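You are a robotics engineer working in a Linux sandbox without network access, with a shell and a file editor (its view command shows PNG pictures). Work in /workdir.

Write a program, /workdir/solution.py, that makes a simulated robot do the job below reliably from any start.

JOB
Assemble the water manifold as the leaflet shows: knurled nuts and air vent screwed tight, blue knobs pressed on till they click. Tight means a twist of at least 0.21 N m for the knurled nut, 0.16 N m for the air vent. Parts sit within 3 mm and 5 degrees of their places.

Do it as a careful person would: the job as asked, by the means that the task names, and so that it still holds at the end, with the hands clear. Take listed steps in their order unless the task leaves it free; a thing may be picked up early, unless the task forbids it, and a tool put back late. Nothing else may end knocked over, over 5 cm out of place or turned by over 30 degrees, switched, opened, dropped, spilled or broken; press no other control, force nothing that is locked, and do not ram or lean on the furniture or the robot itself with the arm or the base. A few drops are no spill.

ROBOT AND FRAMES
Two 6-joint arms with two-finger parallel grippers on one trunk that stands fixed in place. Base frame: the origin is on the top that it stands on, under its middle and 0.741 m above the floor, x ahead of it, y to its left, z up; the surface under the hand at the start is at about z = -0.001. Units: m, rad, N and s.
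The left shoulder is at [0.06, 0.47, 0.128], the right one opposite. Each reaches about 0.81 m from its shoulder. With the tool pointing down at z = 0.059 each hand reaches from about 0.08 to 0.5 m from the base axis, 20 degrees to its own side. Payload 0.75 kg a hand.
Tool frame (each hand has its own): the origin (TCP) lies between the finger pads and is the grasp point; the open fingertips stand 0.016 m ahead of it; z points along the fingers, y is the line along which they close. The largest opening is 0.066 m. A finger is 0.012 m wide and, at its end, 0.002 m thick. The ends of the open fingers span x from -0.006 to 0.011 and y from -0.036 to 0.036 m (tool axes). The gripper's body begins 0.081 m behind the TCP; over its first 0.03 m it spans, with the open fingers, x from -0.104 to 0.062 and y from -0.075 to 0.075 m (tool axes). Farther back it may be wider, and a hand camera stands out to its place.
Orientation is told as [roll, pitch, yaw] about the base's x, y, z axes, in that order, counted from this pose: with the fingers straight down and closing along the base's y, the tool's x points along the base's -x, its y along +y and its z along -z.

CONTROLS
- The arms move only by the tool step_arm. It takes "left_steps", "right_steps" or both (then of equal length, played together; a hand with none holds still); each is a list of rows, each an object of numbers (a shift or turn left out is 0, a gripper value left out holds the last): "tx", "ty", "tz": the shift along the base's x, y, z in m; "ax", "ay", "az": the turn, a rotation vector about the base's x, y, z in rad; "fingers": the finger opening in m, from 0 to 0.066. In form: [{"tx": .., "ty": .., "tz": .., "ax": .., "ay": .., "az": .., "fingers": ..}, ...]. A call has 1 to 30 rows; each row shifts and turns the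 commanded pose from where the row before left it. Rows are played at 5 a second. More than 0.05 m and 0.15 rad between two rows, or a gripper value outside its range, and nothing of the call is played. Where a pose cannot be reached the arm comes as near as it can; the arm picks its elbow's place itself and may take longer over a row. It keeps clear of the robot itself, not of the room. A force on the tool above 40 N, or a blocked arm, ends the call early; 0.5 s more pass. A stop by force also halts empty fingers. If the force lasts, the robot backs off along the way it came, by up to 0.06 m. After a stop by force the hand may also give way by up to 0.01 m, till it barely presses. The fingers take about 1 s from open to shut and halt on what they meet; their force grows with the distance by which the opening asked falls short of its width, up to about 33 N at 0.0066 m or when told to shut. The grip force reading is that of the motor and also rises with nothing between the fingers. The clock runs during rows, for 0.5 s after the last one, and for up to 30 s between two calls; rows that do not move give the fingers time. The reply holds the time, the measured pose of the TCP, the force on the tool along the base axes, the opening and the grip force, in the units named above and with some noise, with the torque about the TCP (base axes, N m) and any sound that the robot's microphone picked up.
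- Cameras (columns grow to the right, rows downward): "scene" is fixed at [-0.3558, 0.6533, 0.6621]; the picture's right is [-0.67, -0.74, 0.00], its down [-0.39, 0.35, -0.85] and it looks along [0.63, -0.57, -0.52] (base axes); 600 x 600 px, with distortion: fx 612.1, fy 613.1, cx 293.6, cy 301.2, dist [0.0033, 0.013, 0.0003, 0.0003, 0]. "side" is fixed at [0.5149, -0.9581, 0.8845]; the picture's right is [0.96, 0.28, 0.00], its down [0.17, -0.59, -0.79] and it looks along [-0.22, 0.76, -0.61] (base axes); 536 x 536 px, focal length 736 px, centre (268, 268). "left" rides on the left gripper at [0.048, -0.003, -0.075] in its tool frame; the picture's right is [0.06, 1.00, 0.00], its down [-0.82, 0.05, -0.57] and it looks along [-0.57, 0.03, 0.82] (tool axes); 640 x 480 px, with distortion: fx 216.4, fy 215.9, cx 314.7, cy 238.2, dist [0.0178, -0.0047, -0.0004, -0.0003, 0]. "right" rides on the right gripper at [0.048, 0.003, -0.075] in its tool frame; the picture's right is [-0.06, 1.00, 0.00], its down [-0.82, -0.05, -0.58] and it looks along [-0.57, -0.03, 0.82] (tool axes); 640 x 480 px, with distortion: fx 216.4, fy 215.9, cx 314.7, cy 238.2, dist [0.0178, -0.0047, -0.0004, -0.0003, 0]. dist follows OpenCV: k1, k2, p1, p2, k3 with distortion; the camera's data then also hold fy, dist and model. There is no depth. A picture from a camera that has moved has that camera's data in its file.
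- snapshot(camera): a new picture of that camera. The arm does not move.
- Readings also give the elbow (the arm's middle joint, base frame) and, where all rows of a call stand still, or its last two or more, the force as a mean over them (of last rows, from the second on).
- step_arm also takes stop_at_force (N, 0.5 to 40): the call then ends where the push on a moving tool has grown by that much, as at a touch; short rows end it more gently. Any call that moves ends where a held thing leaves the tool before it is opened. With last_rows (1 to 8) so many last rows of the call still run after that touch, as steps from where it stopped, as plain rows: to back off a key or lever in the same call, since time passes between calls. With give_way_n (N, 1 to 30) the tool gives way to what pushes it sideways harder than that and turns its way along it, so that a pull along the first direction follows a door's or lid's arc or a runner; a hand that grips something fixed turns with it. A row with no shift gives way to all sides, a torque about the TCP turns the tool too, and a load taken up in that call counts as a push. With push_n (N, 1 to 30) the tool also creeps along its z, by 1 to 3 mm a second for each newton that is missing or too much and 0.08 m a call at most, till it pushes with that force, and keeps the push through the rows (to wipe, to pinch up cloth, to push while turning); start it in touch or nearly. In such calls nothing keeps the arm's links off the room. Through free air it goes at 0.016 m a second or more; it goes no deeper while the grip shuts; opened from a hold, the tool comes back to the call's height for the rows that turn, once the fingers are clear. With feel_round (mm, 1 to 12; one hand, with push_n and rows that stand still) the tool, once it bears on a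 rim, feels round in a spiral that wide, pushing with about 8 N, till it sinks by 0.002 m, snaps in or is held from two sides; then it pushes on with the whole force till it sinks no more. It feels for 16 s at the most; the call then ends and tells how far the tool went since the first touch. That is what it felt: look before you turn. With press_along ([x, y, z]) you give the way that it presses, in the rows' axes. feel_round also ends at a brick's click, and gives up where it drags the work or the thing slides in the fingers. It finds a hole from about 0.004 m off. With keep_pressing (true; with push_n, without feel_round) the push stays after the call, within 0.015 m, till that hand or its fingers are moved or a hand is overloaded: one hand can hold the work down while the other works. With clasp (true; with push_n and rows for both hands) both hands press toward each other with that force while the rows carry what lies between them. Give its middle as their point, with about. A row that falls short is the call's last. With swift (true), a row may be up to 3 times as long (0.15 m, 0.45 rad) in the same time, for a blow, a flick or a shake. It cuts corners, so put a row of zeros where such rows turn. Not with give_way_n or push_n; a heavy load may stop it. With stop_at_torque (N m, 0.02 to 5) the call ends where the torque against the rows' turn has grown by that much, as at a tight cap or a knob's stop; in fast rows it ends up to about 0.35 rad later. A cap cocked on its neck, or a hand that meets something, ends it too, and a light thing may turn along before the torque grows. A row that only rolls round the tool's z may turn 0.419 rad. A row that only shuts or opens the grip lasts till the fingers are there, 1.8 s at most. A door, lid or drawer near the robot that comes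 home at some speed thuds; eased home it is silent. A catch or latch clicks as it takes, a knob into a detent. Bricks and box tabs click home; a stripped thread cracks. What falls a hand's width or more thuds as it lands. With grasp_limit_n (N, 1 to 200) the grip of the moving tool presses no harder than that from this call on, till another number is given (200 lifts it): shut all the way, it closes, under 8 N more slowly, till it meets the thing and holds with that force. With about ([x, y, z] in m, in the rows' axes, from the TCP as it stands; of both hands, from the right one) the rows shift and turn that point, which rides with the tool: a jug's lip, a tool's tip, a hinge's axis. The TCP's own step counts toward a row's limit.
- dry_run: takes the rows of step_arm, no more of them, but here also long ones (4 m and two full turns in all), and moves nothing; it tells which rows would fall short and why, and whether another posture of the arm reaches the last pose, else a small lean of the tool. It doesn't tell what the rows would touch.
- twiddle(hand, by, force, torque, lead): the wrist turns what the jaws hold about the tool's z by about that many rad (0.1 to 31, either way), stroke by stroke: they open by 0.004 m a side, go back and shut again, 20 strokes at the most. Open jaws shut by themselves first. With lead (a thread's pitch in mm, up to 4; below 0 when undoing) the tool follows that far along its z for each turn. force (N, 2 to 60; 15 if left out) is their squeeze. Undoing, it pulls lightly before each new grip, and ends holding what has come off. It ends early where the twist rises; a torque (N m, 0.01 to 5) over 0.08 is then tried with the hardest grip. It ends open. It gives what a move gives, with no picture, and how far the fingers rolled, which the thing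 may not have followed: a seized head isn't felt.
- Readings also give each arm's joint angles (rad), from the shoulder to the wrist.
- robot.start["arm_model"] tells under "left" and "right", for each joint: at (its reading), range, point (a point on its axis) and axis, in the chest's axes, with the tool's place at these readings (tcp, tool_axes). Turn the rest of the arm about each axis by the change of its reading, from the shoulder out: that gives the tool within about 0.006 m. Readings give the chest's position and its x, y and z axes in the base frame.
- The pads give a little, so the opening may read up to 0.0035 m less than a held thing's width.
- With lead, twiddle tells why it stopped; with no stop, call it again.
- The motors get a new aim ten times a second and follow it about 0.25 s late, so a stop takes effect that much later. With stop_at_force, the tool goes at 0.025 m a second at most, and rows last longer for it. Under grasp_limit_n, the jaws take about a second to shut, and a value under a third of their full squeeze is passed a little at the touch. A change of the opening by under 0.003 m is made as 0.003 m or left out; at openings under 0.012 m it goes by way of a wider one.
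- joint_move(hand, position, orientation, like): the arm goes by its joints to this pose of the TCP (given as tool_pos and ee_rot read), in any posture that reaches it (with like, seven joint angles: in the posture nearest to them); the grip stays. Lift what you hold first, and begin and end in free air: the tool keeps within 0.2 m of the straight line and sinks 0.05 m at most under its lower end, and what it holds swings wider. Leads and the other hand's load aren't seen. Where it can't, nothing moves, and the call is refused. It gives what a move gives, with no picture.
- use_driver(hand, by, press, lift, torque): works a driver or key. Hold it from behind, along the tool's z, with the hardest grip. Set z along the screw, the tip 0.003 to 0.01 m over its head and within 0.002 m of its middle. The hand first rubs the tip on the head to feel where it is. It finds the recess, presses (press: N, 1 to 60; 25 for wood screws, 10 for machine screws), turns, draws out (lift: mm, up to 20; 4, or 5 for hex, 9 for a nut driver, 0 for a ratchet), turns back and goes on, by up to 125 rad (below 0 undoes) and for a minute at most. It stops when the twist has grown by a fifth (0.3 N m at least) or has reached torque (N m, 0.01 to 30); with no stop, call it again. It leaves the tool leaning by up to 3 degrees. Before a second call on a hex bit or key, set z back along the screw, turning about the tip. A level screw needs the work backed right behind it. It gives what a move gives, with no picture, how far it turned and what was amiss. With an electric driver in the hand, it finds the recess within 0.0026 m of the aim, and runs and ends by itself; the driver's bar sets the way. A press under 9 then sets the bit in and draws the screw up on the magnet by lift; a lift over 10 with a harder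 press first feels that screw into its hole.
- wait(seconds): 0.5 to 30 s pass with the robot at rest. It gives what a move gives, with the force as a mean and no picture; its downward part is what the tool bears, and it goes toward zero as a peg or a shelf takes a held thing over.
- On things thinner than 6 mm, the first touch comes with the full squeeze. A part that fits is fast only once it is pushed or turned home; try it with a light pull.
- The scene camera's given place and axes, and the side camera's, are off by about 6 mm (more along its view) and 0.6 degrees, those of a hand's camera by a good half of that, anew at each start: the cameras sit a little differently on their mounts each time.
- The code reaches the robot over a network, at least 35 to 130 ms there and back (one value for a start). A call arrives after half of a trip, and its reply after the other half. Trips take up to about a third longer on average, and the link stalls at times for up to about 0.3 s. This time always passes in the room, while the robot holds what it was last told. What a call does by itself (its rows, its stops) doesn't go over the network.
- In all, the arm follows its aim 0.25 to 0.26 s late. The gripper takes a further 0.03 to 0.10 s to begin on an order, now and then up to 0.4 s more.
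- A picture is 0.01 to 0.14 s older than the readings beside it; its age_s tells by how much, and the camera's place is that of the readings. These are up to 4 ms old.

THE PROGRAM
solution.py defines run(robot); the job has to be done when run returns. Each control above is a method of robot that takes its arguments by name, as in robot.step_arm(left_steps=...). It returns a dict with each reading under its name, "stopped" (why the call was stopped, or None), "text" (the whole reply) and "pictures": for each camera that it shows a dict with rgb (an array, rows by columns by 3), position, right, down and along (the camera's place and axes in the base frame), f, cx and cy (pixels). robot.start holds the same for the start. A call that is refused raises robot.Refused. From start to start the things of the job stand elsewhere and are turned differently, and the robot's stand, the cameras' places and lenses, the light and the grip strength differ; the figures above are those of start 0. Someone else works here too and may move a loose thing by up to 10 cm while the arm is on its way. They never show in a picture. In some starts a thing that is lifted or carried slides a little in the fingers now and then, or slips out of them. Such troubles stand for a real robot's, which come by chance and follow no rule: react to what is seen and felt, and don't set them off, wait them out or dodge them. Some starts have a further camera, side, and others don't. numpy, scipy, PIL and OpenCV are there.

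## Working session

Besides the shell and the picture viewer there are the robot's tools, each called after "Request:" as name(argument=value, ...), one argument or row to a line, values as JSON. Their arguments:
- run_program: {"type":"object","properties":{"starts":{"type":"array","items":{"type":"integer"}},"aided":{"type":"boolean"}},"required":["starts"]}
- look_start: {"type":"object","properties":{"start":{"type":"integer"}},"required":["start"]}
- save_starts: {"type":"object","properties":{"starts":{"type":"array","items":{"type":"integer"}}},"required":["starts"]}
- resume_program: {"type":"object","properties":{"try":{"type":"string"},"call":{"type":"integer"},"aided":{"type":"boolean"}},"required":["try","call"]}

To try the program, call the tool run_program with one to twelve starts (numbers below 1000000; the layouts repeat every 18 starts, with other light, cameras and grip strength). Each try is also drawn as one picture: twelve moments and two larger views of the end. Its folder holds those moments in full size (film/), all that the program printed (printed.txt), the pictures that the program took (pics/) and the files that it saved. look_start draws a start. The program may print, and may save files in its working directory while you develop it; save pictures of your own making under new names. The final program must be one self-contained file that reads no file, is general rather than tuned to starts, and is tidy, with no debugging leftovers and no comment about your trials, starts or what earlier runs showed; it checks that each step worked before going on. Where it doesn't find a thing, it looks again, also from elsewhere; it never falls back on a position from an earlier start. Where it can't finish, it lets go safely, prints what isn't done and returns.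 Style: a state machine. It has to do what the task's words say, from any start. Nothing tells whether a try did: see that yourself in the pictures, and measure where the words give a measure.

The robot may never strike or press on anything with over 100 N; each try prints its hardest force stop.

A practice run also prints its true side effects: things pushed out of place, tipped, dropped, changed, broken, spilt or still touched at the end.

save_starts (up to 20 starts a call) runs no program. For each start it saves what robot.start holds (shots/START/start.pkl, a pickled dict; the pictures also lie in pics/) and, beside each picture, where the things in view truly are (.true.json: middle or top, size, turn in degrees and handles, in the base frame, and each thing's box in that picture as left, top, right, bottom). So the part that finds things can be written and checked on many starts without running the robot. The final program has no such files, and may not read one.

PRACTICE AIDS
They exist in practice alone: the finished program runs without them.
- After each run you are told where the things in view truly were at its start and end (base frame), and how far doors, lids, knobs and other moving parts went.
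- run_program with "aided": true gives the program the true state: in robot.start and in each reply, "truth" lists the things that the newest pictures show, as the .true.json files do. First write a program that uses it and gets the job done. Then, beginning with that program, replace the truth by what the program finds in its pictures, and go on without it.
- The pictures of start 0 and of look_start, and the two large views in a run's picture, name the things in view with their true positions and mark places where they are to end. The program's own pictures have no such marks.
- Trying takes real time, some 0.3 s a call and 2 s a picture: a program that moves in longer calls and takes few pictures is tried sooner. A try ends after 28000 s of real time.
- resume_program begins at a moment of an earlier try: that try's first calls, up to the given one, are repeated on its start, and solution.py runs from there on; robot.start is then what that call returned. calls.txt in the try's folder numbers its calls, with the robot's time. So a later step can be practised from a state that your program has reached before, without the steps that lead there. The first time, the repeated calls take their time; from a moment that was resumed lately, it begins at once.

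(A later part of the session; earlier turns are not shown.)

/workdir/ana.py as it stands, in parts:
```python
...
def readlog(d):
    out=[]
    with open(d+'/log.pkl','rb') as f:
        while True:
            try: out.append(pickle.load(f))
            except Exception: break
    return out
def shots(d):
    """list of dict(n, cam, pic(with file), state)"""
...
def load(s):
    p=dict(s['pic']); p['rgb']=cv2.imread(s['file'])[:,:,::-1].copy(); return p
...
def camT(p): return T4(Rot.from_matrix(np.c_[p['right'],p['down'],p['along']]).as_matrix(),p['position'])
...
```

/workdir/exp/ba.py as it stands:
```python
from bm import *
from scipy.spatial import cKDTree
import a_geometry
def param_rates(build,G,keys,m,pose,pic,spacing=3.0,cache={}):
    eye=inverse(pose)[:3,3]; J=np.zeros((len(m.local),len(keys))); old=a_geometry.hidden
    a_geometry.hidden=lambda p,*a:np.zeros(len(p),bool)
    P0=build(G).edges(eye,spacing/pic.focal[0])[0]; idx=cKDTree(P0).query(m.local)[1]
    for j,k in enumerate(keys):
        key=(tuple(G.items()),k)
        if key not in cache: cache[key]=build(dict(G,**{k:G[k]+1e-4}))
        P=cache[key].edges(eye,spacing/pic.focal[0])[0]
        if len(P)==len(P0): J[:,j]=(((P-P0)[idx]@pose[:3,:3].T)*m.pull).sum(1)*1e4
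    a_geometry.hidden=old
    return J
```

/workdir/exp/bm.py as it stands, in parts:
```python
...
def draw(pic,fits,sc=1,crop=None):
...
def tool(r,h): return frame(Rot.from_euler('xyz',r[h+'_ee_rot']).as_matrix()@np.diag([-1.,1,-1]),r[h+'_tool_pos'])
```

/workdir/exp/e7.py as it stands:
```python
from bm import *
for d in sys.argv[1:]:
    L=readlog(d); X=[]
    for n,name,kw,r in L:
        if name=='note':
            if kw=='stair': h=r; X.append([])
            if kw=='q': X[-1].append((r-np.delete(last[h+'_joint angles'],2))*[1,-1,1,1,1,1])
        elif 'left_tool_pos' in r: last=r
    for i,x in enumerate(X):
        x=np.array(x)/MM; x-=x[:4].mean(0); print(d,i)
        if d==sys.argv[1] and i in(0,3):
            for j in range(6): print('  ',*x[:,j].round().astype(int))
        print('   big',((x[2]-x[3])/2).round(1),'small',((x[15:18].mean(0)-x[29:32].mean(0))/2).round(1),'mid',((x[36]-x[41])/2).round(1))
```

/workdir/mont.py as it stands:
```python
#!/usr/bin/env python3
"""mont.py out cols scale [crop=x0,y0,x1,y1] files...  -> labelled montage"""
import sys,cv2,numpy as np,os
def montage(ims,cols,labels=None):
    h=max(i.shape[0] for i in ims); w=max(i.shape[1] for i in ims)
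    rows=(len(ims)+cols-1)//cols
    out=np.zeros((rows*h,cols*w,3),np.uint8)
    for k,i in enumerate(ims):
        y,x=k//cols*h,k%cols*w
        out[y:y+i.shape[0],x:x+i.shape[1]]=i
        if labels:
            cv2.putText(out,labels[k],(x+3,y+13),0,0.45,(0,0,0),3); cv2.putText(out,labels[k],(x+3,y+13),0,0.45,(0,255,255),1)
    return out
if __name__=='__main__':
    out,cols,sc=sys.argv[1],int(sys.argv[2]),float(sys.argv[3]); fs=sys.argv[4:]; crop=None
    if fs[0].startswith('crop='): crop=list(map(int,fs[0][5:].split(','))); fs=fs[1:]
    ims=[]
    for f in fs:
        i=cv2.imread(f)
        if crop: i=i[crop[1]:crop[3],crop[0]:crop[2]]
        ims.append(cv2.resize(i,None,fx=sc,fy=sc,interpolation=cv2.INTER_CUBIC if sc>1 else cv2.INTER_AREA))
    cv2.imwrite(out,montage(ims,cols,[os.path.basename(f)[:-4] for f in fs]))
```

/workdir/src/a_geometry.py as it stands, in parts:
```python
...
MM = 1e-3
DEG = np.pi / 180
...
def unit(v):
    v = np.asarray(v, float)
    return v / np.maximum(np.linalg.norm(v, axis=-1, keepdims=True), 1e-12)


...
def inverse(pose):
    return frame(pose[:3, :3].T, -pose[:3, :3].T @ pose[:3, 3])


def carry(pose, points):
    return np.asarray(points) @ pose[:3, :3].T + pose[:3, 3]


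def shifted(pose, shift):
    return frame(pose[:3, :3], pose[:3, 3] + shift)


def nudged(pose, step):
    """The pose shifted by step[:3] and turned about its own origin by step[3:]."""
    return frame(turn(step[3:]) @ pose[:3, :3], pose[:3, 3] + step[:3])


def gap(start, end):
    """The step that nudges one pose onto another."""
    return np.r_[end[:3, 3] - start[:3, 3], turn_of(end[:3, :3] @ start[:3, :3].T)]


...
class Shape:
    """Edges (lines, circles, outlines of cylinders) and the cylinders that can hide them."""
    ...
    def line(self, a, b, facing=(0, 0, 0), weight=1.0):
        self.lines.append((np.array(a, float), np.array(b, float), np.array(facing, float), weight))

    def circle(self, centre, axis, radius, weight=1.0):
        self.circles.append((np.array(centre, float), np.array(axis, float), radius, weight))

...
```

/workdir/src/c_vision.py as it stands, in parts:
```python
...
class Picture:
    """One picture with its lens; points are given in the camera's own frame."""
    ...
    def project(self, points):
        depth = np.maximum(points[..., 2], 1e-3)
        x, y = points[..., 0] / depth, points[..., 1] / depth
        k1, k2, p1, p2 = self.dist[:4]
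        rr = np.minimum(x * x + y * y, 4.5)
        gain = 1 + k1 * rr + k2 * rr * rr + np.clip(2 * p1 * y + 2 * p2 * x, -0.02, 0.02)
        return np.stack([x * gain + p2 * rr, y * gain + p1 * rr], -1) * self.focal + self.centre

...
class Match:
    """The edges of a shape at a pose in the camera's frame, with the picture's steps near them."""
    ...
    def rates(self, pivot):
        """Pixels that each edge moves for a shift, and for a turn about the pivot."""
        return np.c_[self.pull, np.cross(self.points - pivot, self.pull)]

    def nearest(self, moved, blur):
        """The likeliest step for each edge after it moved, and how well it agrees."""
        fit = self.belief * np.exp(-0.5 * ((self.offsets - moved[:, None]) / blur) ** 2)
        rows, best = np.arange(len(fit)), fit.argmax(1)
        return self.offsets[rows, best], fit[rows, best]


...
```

Request:
run_program(
  starts=[2,13,14],
  aided=true,
)

```text
start 2: the program ran to its end; ended at 287 s after 246 calls; force stops 0; side effects: none; picture: runs/006_start2/film.png
truly, at the start (base frame, m): valve insert middle [0.079, 0.154, 0.017], turned 12.0 degrees; valve insert middle [0.163, 0.217, 0.025], turned -41.0 degrees; valve insert middle [0.075, -0.059, 0.003], turned 96.0 degrees; valve insert middle [0.345, 0.059, 0.025], turned 168.0 degrees; knurled nut middle [0.258, 0.271, 0.01], turned -79.0 degrees; valve knob middle [0.202, -0.215, 0.012], turned 128.0 degrees; knurled nut middle [0.398, 0.176, 0.009], turned 24.0 degrees; valve knob middle [0.356, -0.214, 0.012], turned -177.0 degrees; knurled nut middle [0.335, 0.268, 0.01], turned 92.0 degrees; valve knob middle [0.419, 0.09, 0.01], turned -44.0 degrees; knurled nut middle [0.339, -0.01, 0.01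], turned 151.0 degrees; valve knob middle [0.273, 0.117, 0.012], turned -122.0 degrees; air vent middle [0.403, -0.199, 0.029], turned -79.0 degrees; manifold bar middle [0.203, 0.009, 0.034], turned -79.0 degrees; water manifold board middle [0.271, 0.024, 0.002], turned -79.0 degrees; water manifold leaflet middle [0.551, 0.276, 0.127], turned -79.0 degrees
truly, at the end (base frame, m): valve insert middle [0.079, 0.154, 0.017], turned 12.0 degrees; valve insert middle [0.163, 0.217, 0.025], turned -41.0 degrees; valve insert middle [0.075, -0.059, 0.003], turned 96.0 degrees; valve insert middle [0.345, 0.059, 0.025], turned 168.0 degrees; knurled nut middle [0.258, 0.271, 0.01], turned -79.0 degrees; valve knob middle [0.202, -0.215, 0.012], turned 128.0 degrees; knurled nut middle [0.398, 0.176, 0.009], turned 24.0 degrees; valve knob middle [0.356, -0.214, 0.012], turned -177.0 degrees; knurled nut middle [0.335, 0.268, 0.01], turned 92.0 degrees; valve knob middle [0.419, 0.09, 0.01], turned -44.0 degrees; knurled nut middle [0.339, -0.01, 0.01], turned 151.0 degrees; valve knob middle [0.273, 0.117, 0.012], turned -122.0 degrees; air vent middle [0.403, -0.199, 0.029], turned -79.0 degrees; water manifold leaflet middle [0.551, 0.276, 0.127], turned -79.0 degrees; manifold bar middle [0.203, 0.009, 0.034], turned -79.0 degrees; water manifold board middle [0.271, 0.024, 0.002], turned -79.0 degrees

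start 13: the program ran to its end; ended at 281 s after 246 calls; force stops 0; side effects: none; picture: runs/006_start13/film.png
truly, at the start (base frame, m): valve insert middle [0.112, 0.233, 0.003], turned 136.0 degrees; valve insert middle [0.245, 0.181, 0.025], turned -37.0 degrees; valve insert middle [0.223, 0.224, 0.025], turned 83.0 degrees; valve insert middle [0.357, 0.005, 0.025], turned 52.0 degrees; knurled nut middle [0.34, 0.227, 0.01], turned -163.0 degrees; valve knob middle [0.173, -0.201, 0.012], turned 136.0 degrees; knurled nut middle [0.366, -0.084, 0.01], turned -143.0 degrees; valve knob middle [0.319, -0.25, 0.012], turned -90.0 degrees; knurled nut middle [0.42, 0.241, 0.01], turned -90.0 degrees; valve knob middle [0.344, 0.12, 0.012], turned 47.0 degrees; knurled nut middle [0.419, 0.039, 0.01], turned 128.0 degrees; valve knob middle [0.424, -0.111, 0.012], turned -176.0 degrees; air vent middle [0.435, -0.255, 0.017], turned -53.0 degrees; manifold bar middle [0.247, -0.007, 0.034], turned -90.0 degrees; water manifold board middle [0.317, -0.005, 0.002], turned -90.0 degrees; water manifold leaflet middle [0.588, 0.196, 0.127], turned -89.0 degrees
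truly, at the end (base frame, m): valve insert middle [0.112, 0.233, 0.003], turned 136.0 degrees; valve insert middle [0.245, 0.181, 0.025], turned -37.0 degrees; valve insert middle [0.223, 0.224, 0.025], turned 83.0 degrees; valve insert middle [0.357, 0.005, 0.025], turned 52.0 degrees; knurled nut middle [0.34, 0.227, 0.01], turned -163.0 degrees; valve knob middle [0.173, -0.201, 0.012], turned 136.0 degrees; knurled nut middle [0.366, -0.084, 0.01], turned -143.0 degrees; valve knob middle [0.319, -0.25, 0.012], turned -90.0 degrees; knurled nut middle [0.42, 0.241, 0.01], turned -90.0 degrees; valve knob middle [0.344, 0.12, 0.012], turned 47.0 degrees; knurled nut middle [0.419, 0.039, 0.01], turned 128.0 degrees; valve knob middle [0.424, -0.111, 0.012], turned -176.0 degrees; air vent middle [0.435, -0.255, 0.017], turned -53.0 degrees; manifold bar middle [0.247, -0.007, 0.034], turned -90.0 degrees; water manifold board middle [0.317, -0.005, 0.002], turned -90.0 degrees; water manifold leaflet middle [0.588, 0.196, 0.127], turned -89.0 degrees

start 14: the program ran to its end; ended at 246 s after 235 calls; force stops 0; side effects: none; picture: runs/006_start14/film.png
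truly, at the start (base frame, m): valve insert middle [0.106, 0.237, 0.03], turned -80.0 degrees; valve insert middle [0.048, 0.175, 0.008], turned -67.0 degrees; valve insert middle [0.203, 0.244, 0.03], turned 162.0 degrees; valve insert middle [0.314, 0.234, 0.03], turned 87.0 degrees; knurled nut middle [0.281, 0.27, 0.015], turned -78.0 degrees; valve knob middle [0.234, -0.208, 0.017], turned -84.0 degrees; knurled nut middle [0.37, -0.055, 0.015], turned 73.0 degrees; valve knob middle [0.347, -0.217, 0.017], turned -78.0 degrees; knurled nut middle [0.37, 0.301, 0.015], turned 87.0 degrees; valve knob middle [0.364, 0.04, 0.017], turned 97.0 degrees; knurled nut middle [0.353, 0.184, 0.015], turned 175.0 degrees; valve knob middle [0.345, 0.111, 0.017], turned -25.0 degrees; air vent middle [0.437, -0.176, 0.022], turned -79.0 degrees; manifold bar middle [0.229, 0.008, 0.039], turned -78.0 degrees; water manifold leaflet middle [0.536, 0.3, 0.132], turned -71.0 degrees; water manifold board middle [0.297, 0.023, 0.007], turned -78.0 degrees
truly, at the end (base frame, m): valve insert middle [0.106, 0.237, 0.03], turned -80.0 degrees; valve insert middle [0.048, 0.175, 0.008], turned -67.0 degrees; valve insert middle [0.203, 0.244, 0.03], turned 162.0 degrees; valve insert middle [0.314, 0.234, 0.03], turned 87.0 degrees; knurled nut middle [0.281, 0.27, 0.015], turned -78.0 degrees; valve knob middle [0.234, -0.208, 0.017], turned -84.0 degrees; knurled nut middle [0.37, -0.055, 0.015], turned 73.0 degrees; valve knob middle [0.347, -0.217, 0.017], turned -78.0 degrees; knurled nut middle [0.37, 0.301, 0.015], turned 87.0 degrees; valve knob middle [0.364, 0.04, 0.017], turned 97.0 degrees; knurled nut middle [0.353, 0.184, 0.015], turned 175.0 degrees;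 valve knob middle [0.345, 0.111, 0.017], turned -25.0 degrees; air vent middle [0.437, -0.176, 0.022], turned -79.0 degrees; water manifold leaflet middle [0.536, 0.3, 0.132], turned -71.0 degrees; manifold bar middle [0.229, 0.008, 0.039], turned -78.0 degrees; water manifold board middle [0.297, 0.023, 0.007], turned -78.0 degrees
```

```bash
cd /workdir; python3 exp/e7.py runs/006_*
```

```text
runs/006_start13 0
   2 -2 2 -2 2 4 -2 2 4 4 6 4 6 6 5 5 4 1 -3 0 -2 -1 0 0 -2 -2 -2 -4 -4 -2 -2 -2 6 8 6 5 10 0 -1 -2 -4 0
   16 -16 11 -12 -8 -4 0 4 8 12 16 15 12 12 14 11 15 11 7 3 -1 -5 -11 -15 -17 -16 -17 -17 -16 -16 -19 -14 -2 10 15 15 13 1 -11 -13 -16 -17
   7 -9 7 -5 0 4 5 0 -1 -1 3 2 -1 1 3 1 3 -3 -7 -11 -11 -7 -7 -11 -11 -11 -10 -14 -7 -10 -10 -7 5 5 5 7 1 -11 -5 -6 -9 -12
   4 -2 5 -6 -2 2 6 -4 0 1 1 4 -1 -1 2 2 3 5 1 -3 0 -4 -1 -5 -2 -6 -1 0 -4 -1 0 -4 3 -3 1 6 -2 -5 -5 -4 -2 -4
   6 -2 4 -8 -4 0 4 8 12 12 6 8 12 10 10 10 12 10 6 0 -2 -4 -6 -2 -6 -8 -8 -6 -10 -4 -2 -4 4 8 8 8 10 -2 -6 -8 -4 0
   -1 2 1 -3 1 2 -1 3 7 9 11 1 2 4 3 3 4 2 -2 1 -3 -1 0 -1 -3 -3 3 -1 0 0 -1 -3 6 12 5 5 15 5 0 -3 2 2
   big [ 1.5 11.5  5.5  5.5  6.5  2. ] small [ 2.3 14.3  4.7  2.5  6.8  2.2] mid [ 4.5 15.   6.5  1.   5.   6.5]
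runs/006_start13 1
   big [ 3.  14.5  6.5  4.5  5.   0.5] small [ 2.5 14.7  6.3  3.7  5.8  3. ] mid [ 5.  15.   8.5  3.   3.   4. ]
runs/006_start13 2
   big [ 2.  13.5 -8.   4.  12.  -0.5] small [ 3.7 13.8 -7.2  2.7  5.2 -0.7] mid [ 2.5 24.5 14.   3.  -0.5  3. ]
runs/006_start13 3
   -1 -2 4 0 4 4 6 5 6 5 5 4 3 5 4 2 5 2 -2 -3 -3 -2 -1 -3 0 -4 -3 -5 -2 -1 -3 -2 1 3 3 2 4 -3 1 -2 -2 0
   23 -29 28 -23 -23 -17 -13 -9 -7 -3 3 5 9 3 8 4 8 10 8 4 0 -4 -7 -11 -16 -19 -23 -28 -24 -28 -32 -23 -13 -1 11 9 12 2 -10 -22 -34 -36
   10 -21 17 -7 -25 -27 -23 -27 -22 -16 -3 -24 -14 -30 -24 -13 -5 -10 0 -4 -6 -5 1 -1 -5 -16 -15 -26 -12 -14 -18 -3 -23 -19 -9 -20 -10 -13 -11 -16 -23 -29
   4 -3 1 -3 1 5 0 1 3 2 -1 3 5 -2 1 5 3 7 3 -1 -1 -3 -6 -1 -5 0 -4 -1 -5 -4 -3 -7 2 2 3 3 -1 -2 -6 0 -2 -7
   2 7 -1 -9 14 15 17 18 16 17 4 16 12 21 14 8 5 11 -2 6 2 5 -4 -1 -2 6 2 14 5 6 9 -2 15 13 8 20 8 -4 3 3 7 7
   -3 0 1 2 6 4 5 4 4 3 2 1 5 5 4 3 3 0 -4 -4 -3 -2 -1 -1 2 1 1 2 3 1 -1 0 3 1 1 -1 6 3 -2 0 1 5
   big [ 2.  25.5 12.   2.   4.  -0.5] small [ 2.5 17.5  1.2  4.8  1.8  1. ] mid [ 2.  24.   9.5  3.   0.5  0.5]
runs/006_start14 0
   big [ 1.  15.5  7.5  4.   3.   0. ] small [ 3.2 14.   3.2  1.7  5.5  4.2] mid [ 2.  11.5  3.   3.   6.5  4. ]
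runs/006_start14 1
   big [ 2.  19.  10.   4.   6.5  4.5] small [ 1.3 15.2  7.   4.   6.   3.2] mid [ 4.5 14.5  7.5  0.5  5.   5.5]
runs/006_start14 2
   big [  2.    9.  -17.    3.   16.    2.5] small [ 2.8 11.2 -8.8  1.2  6.8  2. ] mid [ 2.  23.5 14.   4.   1.5  1.5]
runs/006_start14 3
   big [ 2.  30.5 27.   3.  -9.5  3. ] small [ 2.7 16.   6.3  5.2  0.3  1.7] mid [ 3.5 27.  15.   4.5 -3.   4. ]
runs/006_start2 0
   big [ 2.  13.5  5.   4.5  3.5  3.5] small [ 1.8 15.8  6.   3.3  4.   1.7] mid [ 3.5 18.   9.   2.   1.5  3. ]
runs/006_start2 1
   big [ 3.  18.5 11.5  3.   3.   2. ] small [ 3.  16.   6.3  2.5  4.8  3.5] mid [ 3.  14.5  6.   2.   7.   4. ]
runs/006_start2 2
   big [ 1.5 23.5 14.5  3.  -4.  -0.5] small [ 2.7 13.7 -5.7  1.7  4.8  2. ] mid [ 1.5 16.  -6.   3.   7.   2. ]
runs/006_start2 3
   big [  4.    5.  -27.5   3.   18.    2. ] small [ 3.  17.5  2.2  3.2 -1.   0.5] mid [ 3.5 16.  -5.   2.5  6.5  0.5]
```

```bash
cd /workdir
cat > exp/e8.py <<'E'
from bm import *
import mont
ims=[];lab=[]
for run in ('006_start2','006_start13'):
    st,S=shots('runs/'+run); L=readlog('runs/'+run); notes=[(n,r) for n,name,kw,r in L if name=='note' and kw=='part']
    for n,t in notes:
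        if run!='006_start2' and not t['tilt']: continue
        for s in [s for s in S if s['n']>n][:4]:
            pic=Picture(load(s)); uv=pic.project(carry(inverse(pic.told),t['centre'])); r=65
            ims.append(draw(pic,[],3,(uv[0]-r,uv[1]-r,uv[0]+r,uv[1]+r))[:390,:390]); lab.append(s['file'][9:])
cv2.imwrite('v/a.png',mont.montage(ims,4,lab))
E
python3 exp/e8.py
```

```text
(no output)
```

View /workdir/v/a.png

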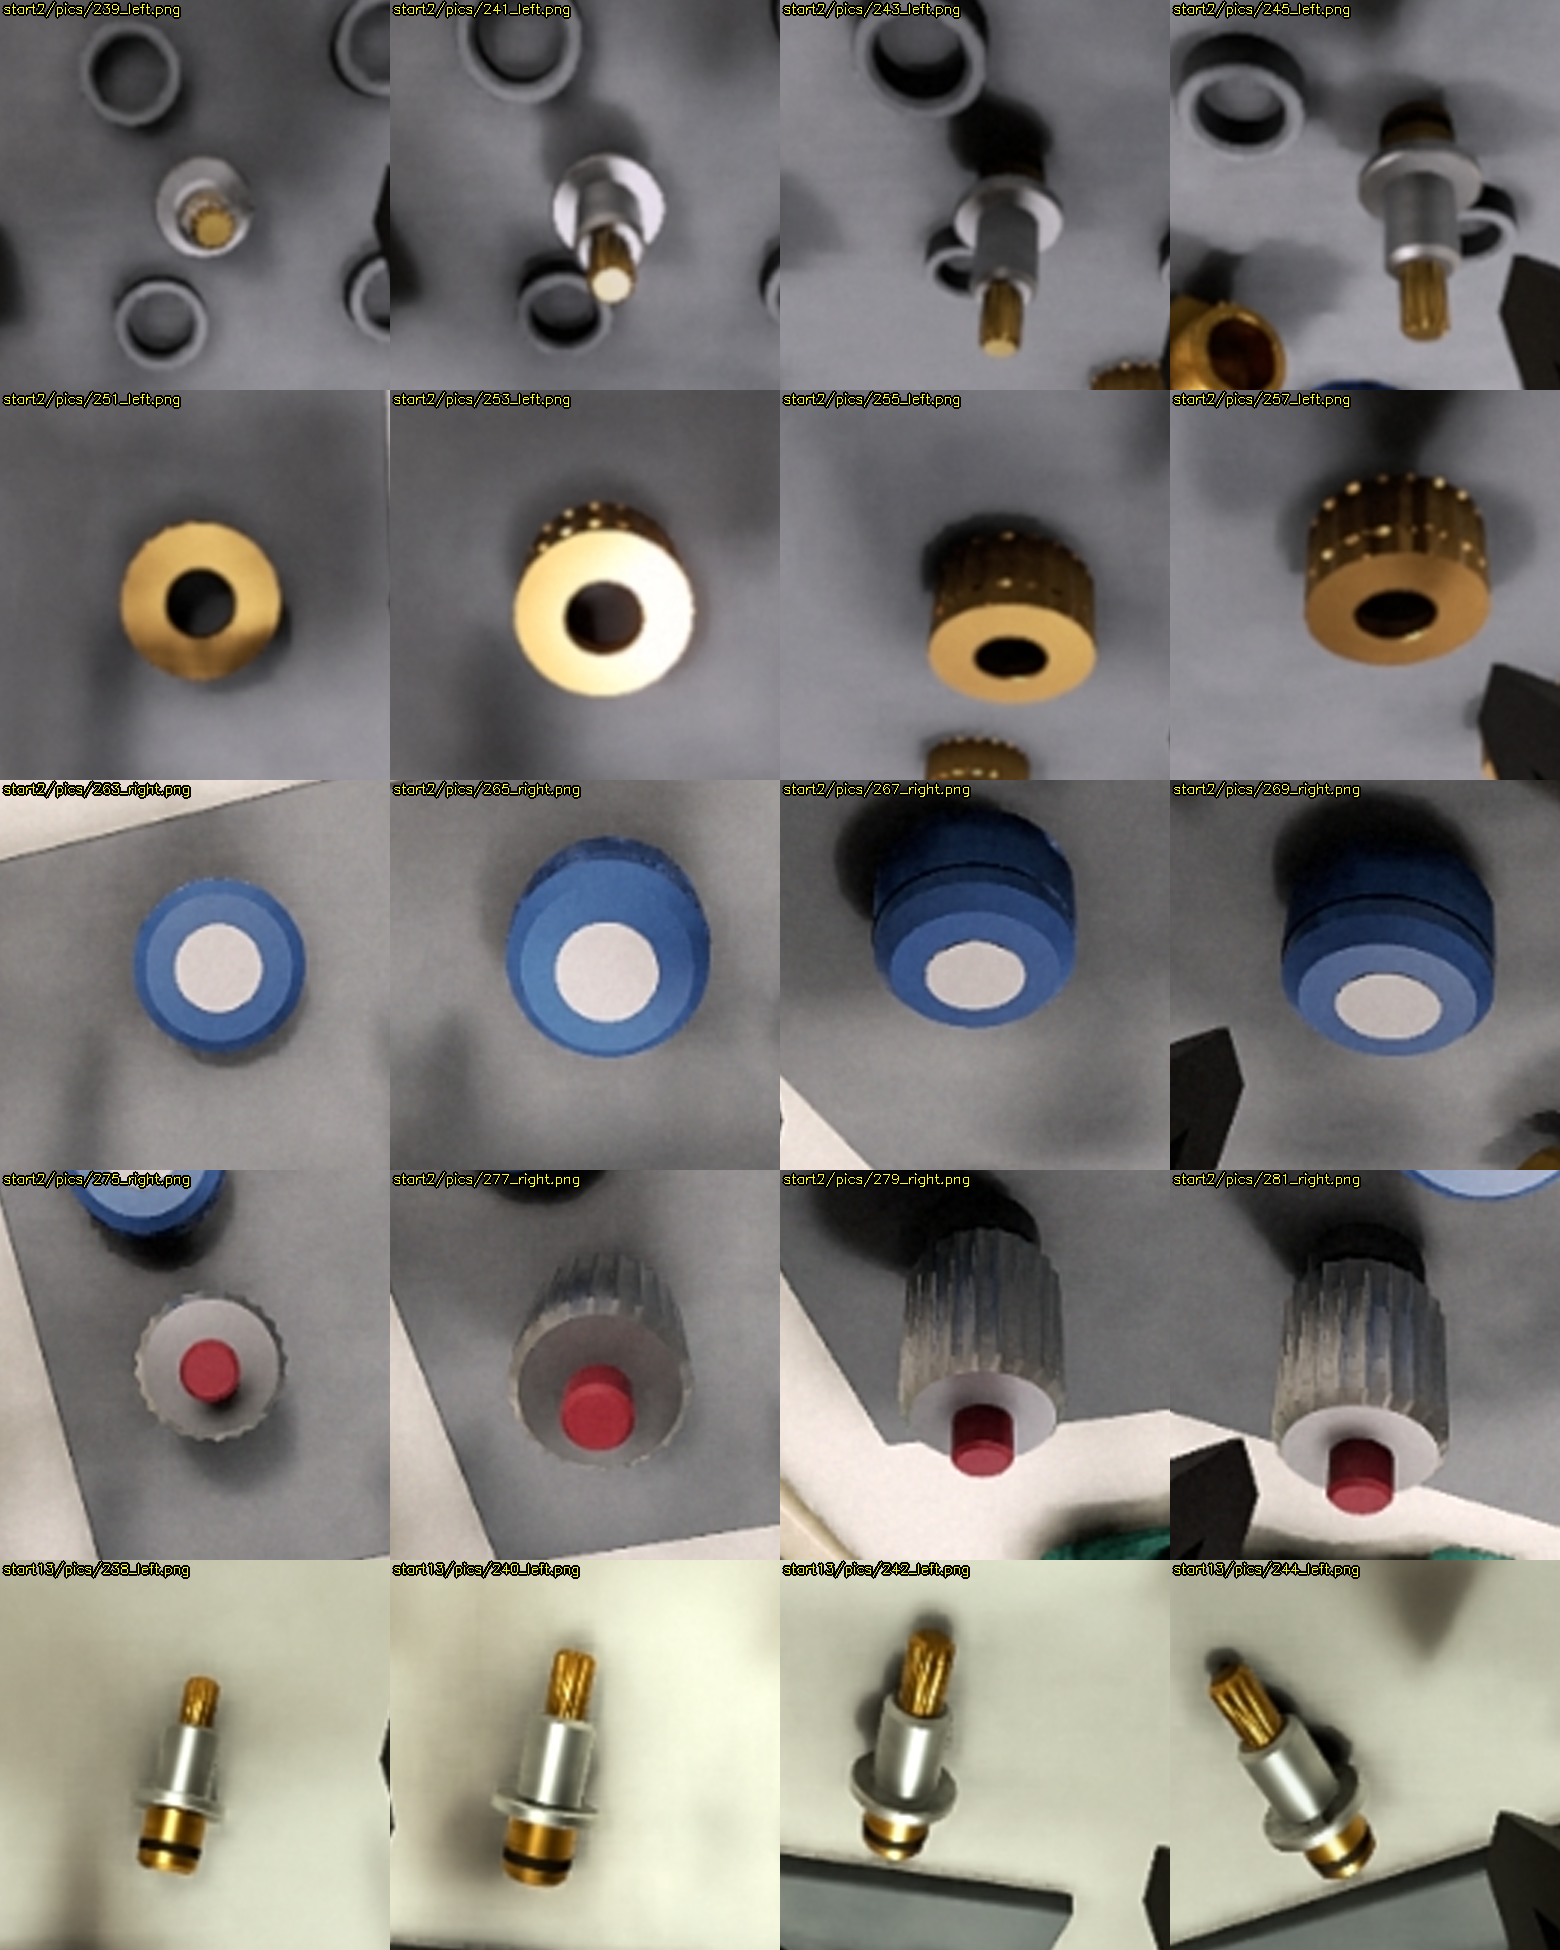

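```bash
cd /workdir; cat > exp/e9.py <<'E'
from bm import *
st,S=shots('runs/006_start2'); ims=[]
for s in [s for s in S if s['cam']=='right'][0:3:2]:
    im=cv2.imread(s['file'])[170:450,60:580]; im=((im/255.)**.5*255).astype(np.uint8); im=cv2.resize(im,None,fx=3,fy=3,interpolation=cv2.INTER_CUBIC)
    for x in range(60,580,20):
        cv2.putText(im,str(x),((x-60)*3-10,12),0,.4,(0,0,255))
        for y in range(180,450,20): cv2.circle(im,((x-60)*3+1,(y-170)*3+1),1,(0,0,255),-1); cv2.putText(im,str(y),(0,(y-170)*3+4),0,.4,(0,0,255))
    ims.append(im); print(s['state']['right_width'],inverse(tool(s['state'],'right'))@camT(s['pic']),s['pic']['cx'],s['pic']['cy'])
cv2.imwrite('v/a.png',np.vstack(ims))
E
python3 exp/e9.py
```

```text
0.066 [[-0.0607 -0.8172 -0.5732  0.048 ]
 [ 0.9982 -0.0502 -0.0342  0.0037]
 [-0.0008 -0.5742  0.8187 -0.0749]
 [ 0.      0.      0.      1.    ]] 314.7 238.2
0.0221 [[-0.0606 -0.8167 -0.5738  0.0482]
 [ 0.9982 -0.0495 -0.0349  0.0033]
 [ 0.0001 -0.5749  0.8182 -0.075 ]
 [ 0.      0.      0.      1.    ]] 314.7 238.2
```

View /workdir/v/a.png

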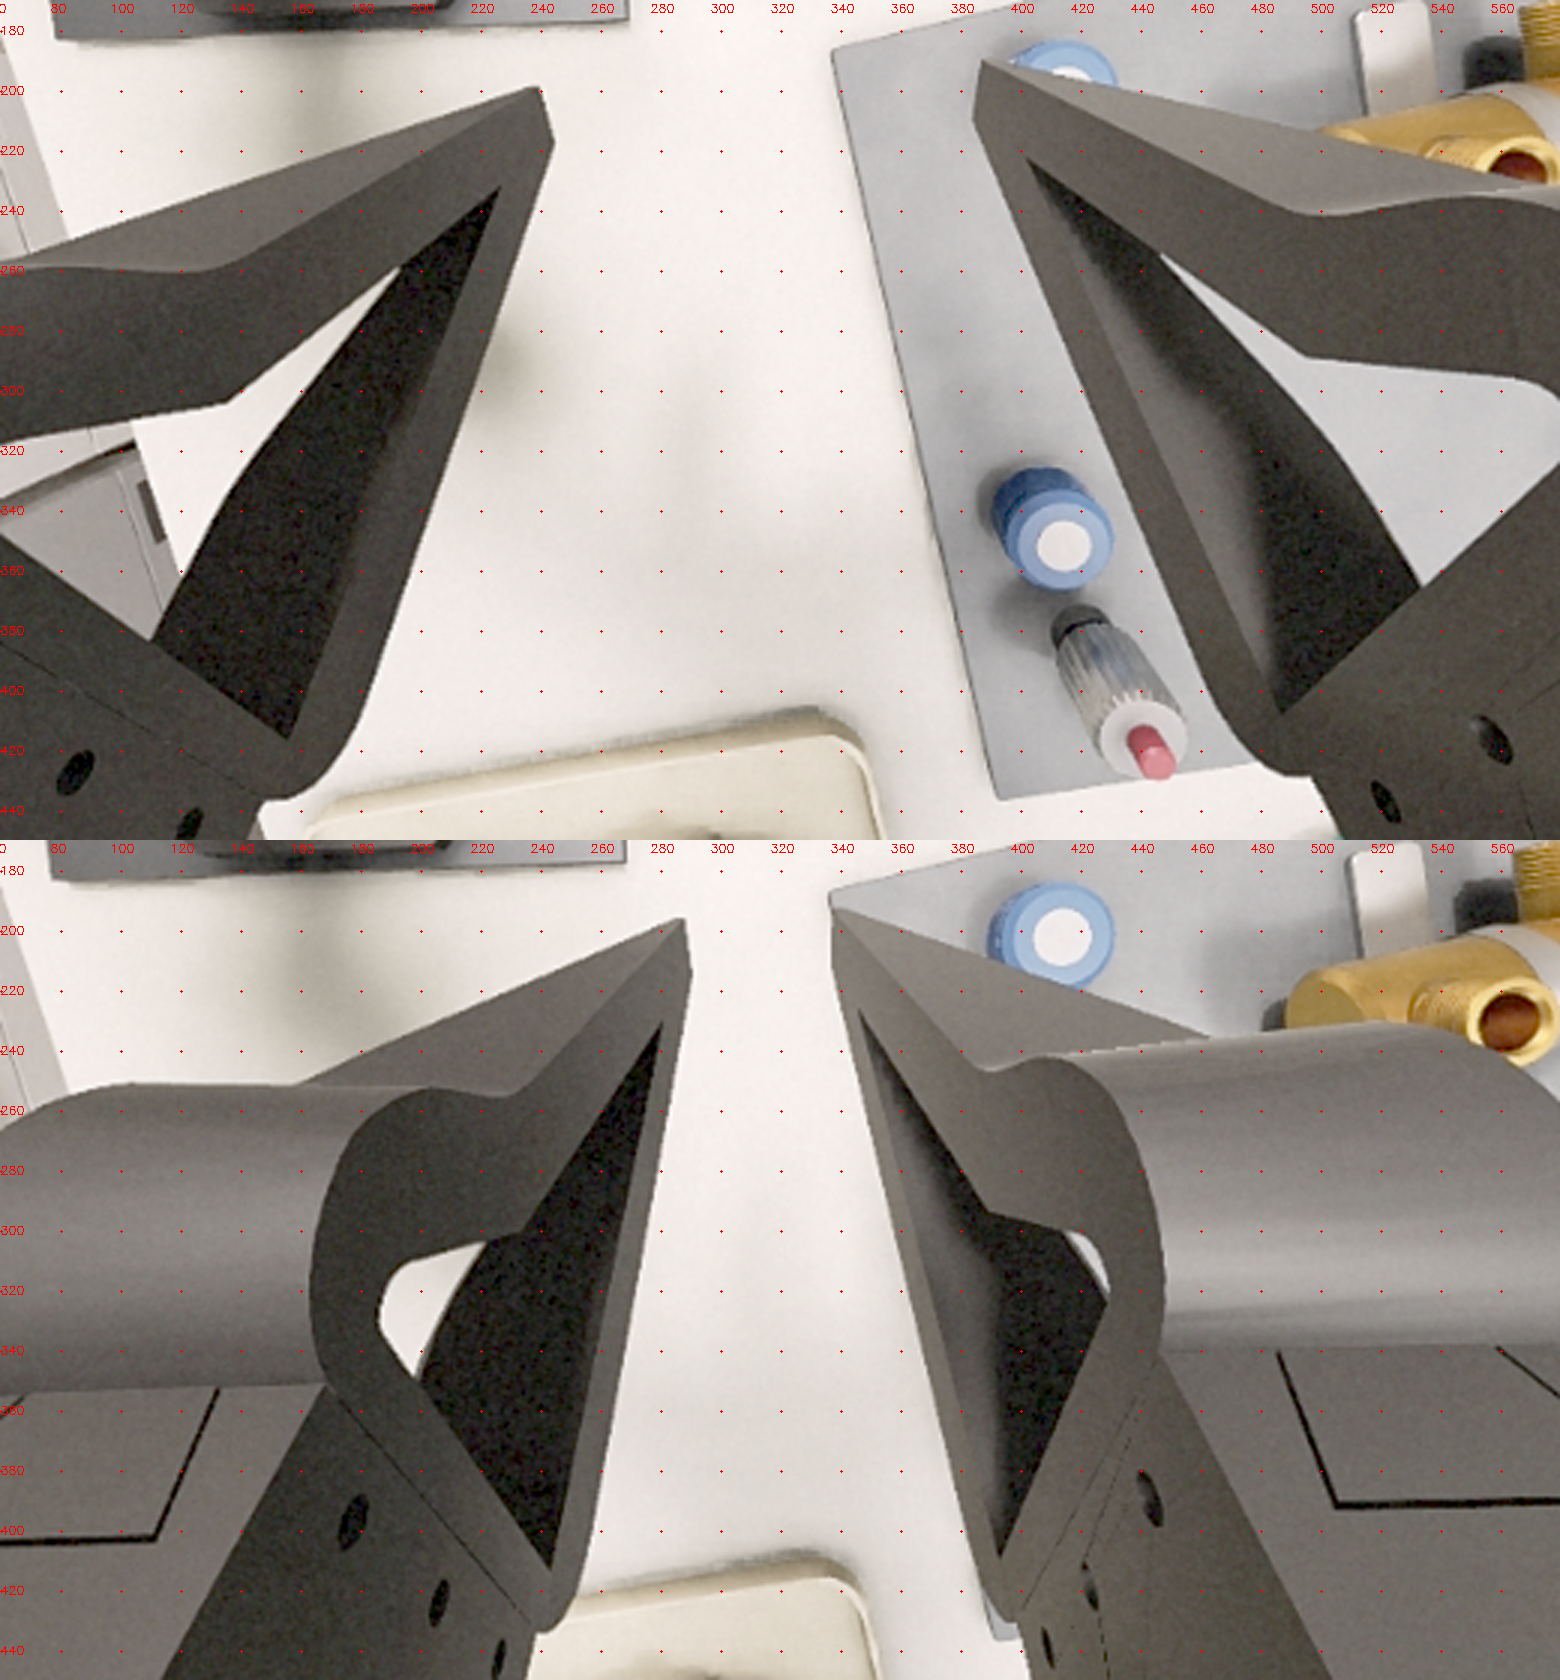

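```bash
cd /workdir; cat > exp/e10.py <<'E'
from ba import *
from scipy.optimize import least_squares
st,S=shots('runs/006_start2'); s=[s for s in S if s['cam']=='right'][0]; pic=Picture(load(s))
M=inverse(tool(s['state'],'right'))@pic.told@nudged(np.eye(4),np.r_[-.2*MM,0,.1*MM,.06*DEG,.1*DEG,.07*DEG])
cfg=[(-1,33),(1,33),(-1,11),(1,11)]
pts=dict(A=[(239.5,199),(386.5,190),(287.5,196.5),(336.5,193)],B=[(244,217.5),(383.5,209),(290,214),(336.5,211)],C=[(180.5,404),(462,395),(253,404),(386.5,400)],
E=[(136,303.5),(495,288),(234,301),(389,293.5)],F=[(226,231),(402,222),(280,230),(346,226)],G=[None,(566,296),(196,309),(417,300)],H=[(155,416),(486,407),(243,412),(392.5,409)],
K=[(80,258),(550,235),(205,252.5),(408,241.5)],K2=[None,None,(105,250.5),(523,230)],L=[None,None,(168,351),(446,342)],N=[(146,437),(496,428),(239,433),(398,430)],W=[None,None,(187,334),(428,325)])
def pr(x,k): return pic.project(carry(inverse(M),np.array([x[0],cfg[k][0]*(cfg[k][1]+x[1]),x[2]])*MM))
X={}
for n,o in pts.items():
    r=least_squares(lambda x:np.concatenate([pr(x,k)-u for k,u in enumerate(o) if u]),[0,0,-10.],diff_step=1e-4); X[n]=r.x; print(n,r.x.round(1),abs(r.fun).max().round(1),end='; ')
ls=[[(237,198.5),(68,256)],[(389,189.5),(568,232)],[(286,195.5),(159,251)],[(338.5,192.5),(464,235.5)]]
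def f(x):
    o=[]
    for k,l in enumerate(ls):
        a,b=pr([x[0],x[1],15],k),pr([x[2],x[3],-20],k); n=unit(b-a)[::-1]*[1,-1]; o+=[(np.array(u)-a)@n for u in l]
    return o
r=least_squares(f,[8,1,15,15.]); print('D',r.x,r.fun.round(1))
G={}
for n in 'ABCEFGHW':
    for c,v in zip('xyz',X[n]): G[n+c]=float(v)
G.update(Dx=r.x[0],Dy=r.x[1],Dz=15,Ox=r.x[2],Oy=r.x[3],Oz=-20)
def fing(G,w):
    s=Shape(); P=lambda n:np.array([G[n+c] for c in 'xyz'])*MM
    for a,b,t0,t1 in (('A','B',.1,.9),('B','C',.03,1),('D','O',.03,1),('E','F',.03,.4),('E','G',.1,.9),('W','H',.1,.5)):
        u,v=P(a)+(P(b)-P(a))*t0,P(a)+(P(b)-P(a))*t1
        for e in (-1,1): s.line((u+[0,w/2,0])*[1,e,1],(v+[0,w/2,0])*[1,e,1])
    return s
D=[]
for k in range(18):
    st=pickle.load(open(f'shots/{k}/start.pkl','rb'))
    for h in ('left','right'):
        p=Picture(st['pictures'][h]); D.append([(k,h),p,inverse(p.told)@tool(st,h),st[h+'_width'],None])
for run in (2,13,14):
    st,S=shots(f'runs/006_start{run}')
    for s in S[:10]:
        h=s['cam']; p=Picture(load(s))
        if s['state'][h+'_width']>.02: D.append([(run,h),p,inverse(p.told)@tool(s['state'],h),s['state'][h+'_width'],None])
keys=list(G); info=np.diag(np.array([.003]*3+[.005]*3)**-2)
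for it in range(6):
    H=np.eye(len(keys))*.3; b=np.zeros(len(keys))
    for d in D:
        sh=fing(G,d[3])
        f=max([Fit(d[1],sh,d[2],info,np.zeros(3),start=s0,reaches=(16,10,6,3,2)) for s0 in ([d[4]] if it>1 else [shifted(d[2],e*v*.004) for v in np.eye(3) for e in(-1,1)])],key=lambda f:f.count); d[4]=f.pose
        m=Match(d[1],sh,f.pose,4); J=np.c_[m.rates(np.zeros(3)),param_rates(lambda g:fing(g,d[3]),G,keys,m,f.pose,d[1],cache={})]
        o,w=m.nearest(np.zeros(len(J)),1.); Hh=J.T*w@J; bb=J.T*w@o; Hh[:6,:6]+=info; bb[:6]-=info@f.step; K=Hh[6:,:6]@np.linalg.inv(Hh[:6,:6]); H+=Hh[6:,6:]-K@Hh[:6,6:]; b+=bb[6:]-K@bb[:6]
        d[5:]=[gap(np.eye(4),d[2]@inverse(f.pose))/([MM]*3+[DEG]*3),f.score]
    for k,v in zip(keys,np.linalg.solve(H,b)): G[k]=round(float(G[k]+v),2)
print(G); print(np.mean([d[5] for d in D[:36]],0),np.std([d[5] for d in D[:36]],0),np.sort([d[6] for d in D]).round(2)[:10])
for d in sorted(D,key=lambda d:d[0]):
    if d[0][0] in (0,2,10): print(d[0],d[3],d[5].round(2),round(d[6],2))
E
python3 exp/e10.py
```

```text
A [ 7.8  0.2 16.8] 1.1; B [-1.4  0.2 16.4] 0.8; C [-29.8   9.2 -49.2] 2.1; E [  9.9   6.3 -43. ] 2.9; F [ 1.3  2.5 -0.7] 1.0; G [ 19.8   6.5 -52.9] 2.6; H [-17.6   7.4 -55.3] 1.1; K [ 25.5   6.7 -45.3] 7.0; K2 [ 15.8  41.8 -30. ] 0.4; L [ 15.1  10.4 -57. ] 0.5; N [-18.3   7.6 -59. ] 1.4; W [ 14.2   9.4 -53.6] 0.1; D [ 8.4176  1.9421 14.5849 19.6249] [ 0.2 -0.1  0.4  0.   0.4  0.4  0.2  0.3]
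{'Ax': 7.71, 'Ay': 0.08, 'Az': 16.17, 'Bx': -2.36, 'By': 0.16, 'Bz': 16.42, 'Cx': -26.55, 'Cy': 6.89, 'Cz': -49.75, 'Ex': 8.87, 'Ey': 6.89, 'Ez': -42.57, 'Fx': 1.49, 'Fy': 1.7, 'Fz': -0.41, 'Gx': 19.23, 'Gy': 8.05, 'Gz': -53.54, 'Hx': -17.77, 'Hy': 7.93, 'Hz': -55.25, 'Wx': 14.17, 'Wy': 8.38, 'Wz': -55.13, 'Dx': 7.36, 'Dy': 3.3, 'Dz': 15.57, 'Ox': 14.41, 'Oy': 19.44, 'Oz': -20.08}
[-0.4626  0.8045  0.7159  0.0091  0.005   0.0483] [1.7436 2.2582 4.751  0.1653 0.1374 0.2375] [0.52 0.69 0.7  0.74 0.76 0.77 0.77 0.81 0.81 0.82]
(0, 'left') 0.0659 [-4.15  1.03  1.02 -0.3  -0.05  0.66] 0.88
(0, 'right') 0.0659 [0.42 0.55 1.86 0.37 0.22 0.51] 0.88
(2, 'left') 0.066 [ 2.03 -2.64  2.65  0.13 -0.06  0.22] 0.88
(2, 'left') 0.066 [ 1.85 -2.77  2.83  0.09  0.02  0.15] 0.93
(2, 'left') 0.0439 [ 2.05 -2.79  2.67  0.11 -0.12  0.13] 0.81
(2, 'left') 0.0221 [ 1.97 -3.13  2.01 -0.07 -0.05  0.12] 0.69
(2, 'left') 0.0658 [ 1.85 -2.79  2.78  0.08  0.02  0.14] 0.93
(2, 'right') 0.066 [-0.35  0.48  0.77 -0.05  0.1   0.07] 0.92
(2, 'right') 0.066 [-0.35  0.33  0.63 -0.11  0.04  0.08] 0.94
(2, 'right') 0.0439 [-0.4   0.43  0.48 -0.08  0.06  0.04] 0.86
(2, 'right') 0.0221 [ 0.18 -0.02  0.01 -0.34 -0.    0.1 ] 0.83
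(2, 'right') 0.0655 [ 0.03  0.34  0.67 -0.12  0.04  0.09] 0.95
(10, 'left') 0.0659 [-4.21 -0.02 -4.97  0.22  0.    0.19] 0.82
(10, 'right') 0.0659 [-2.06  2.94 -5.76  0.28 -0.16 -0.12] 0.83
```

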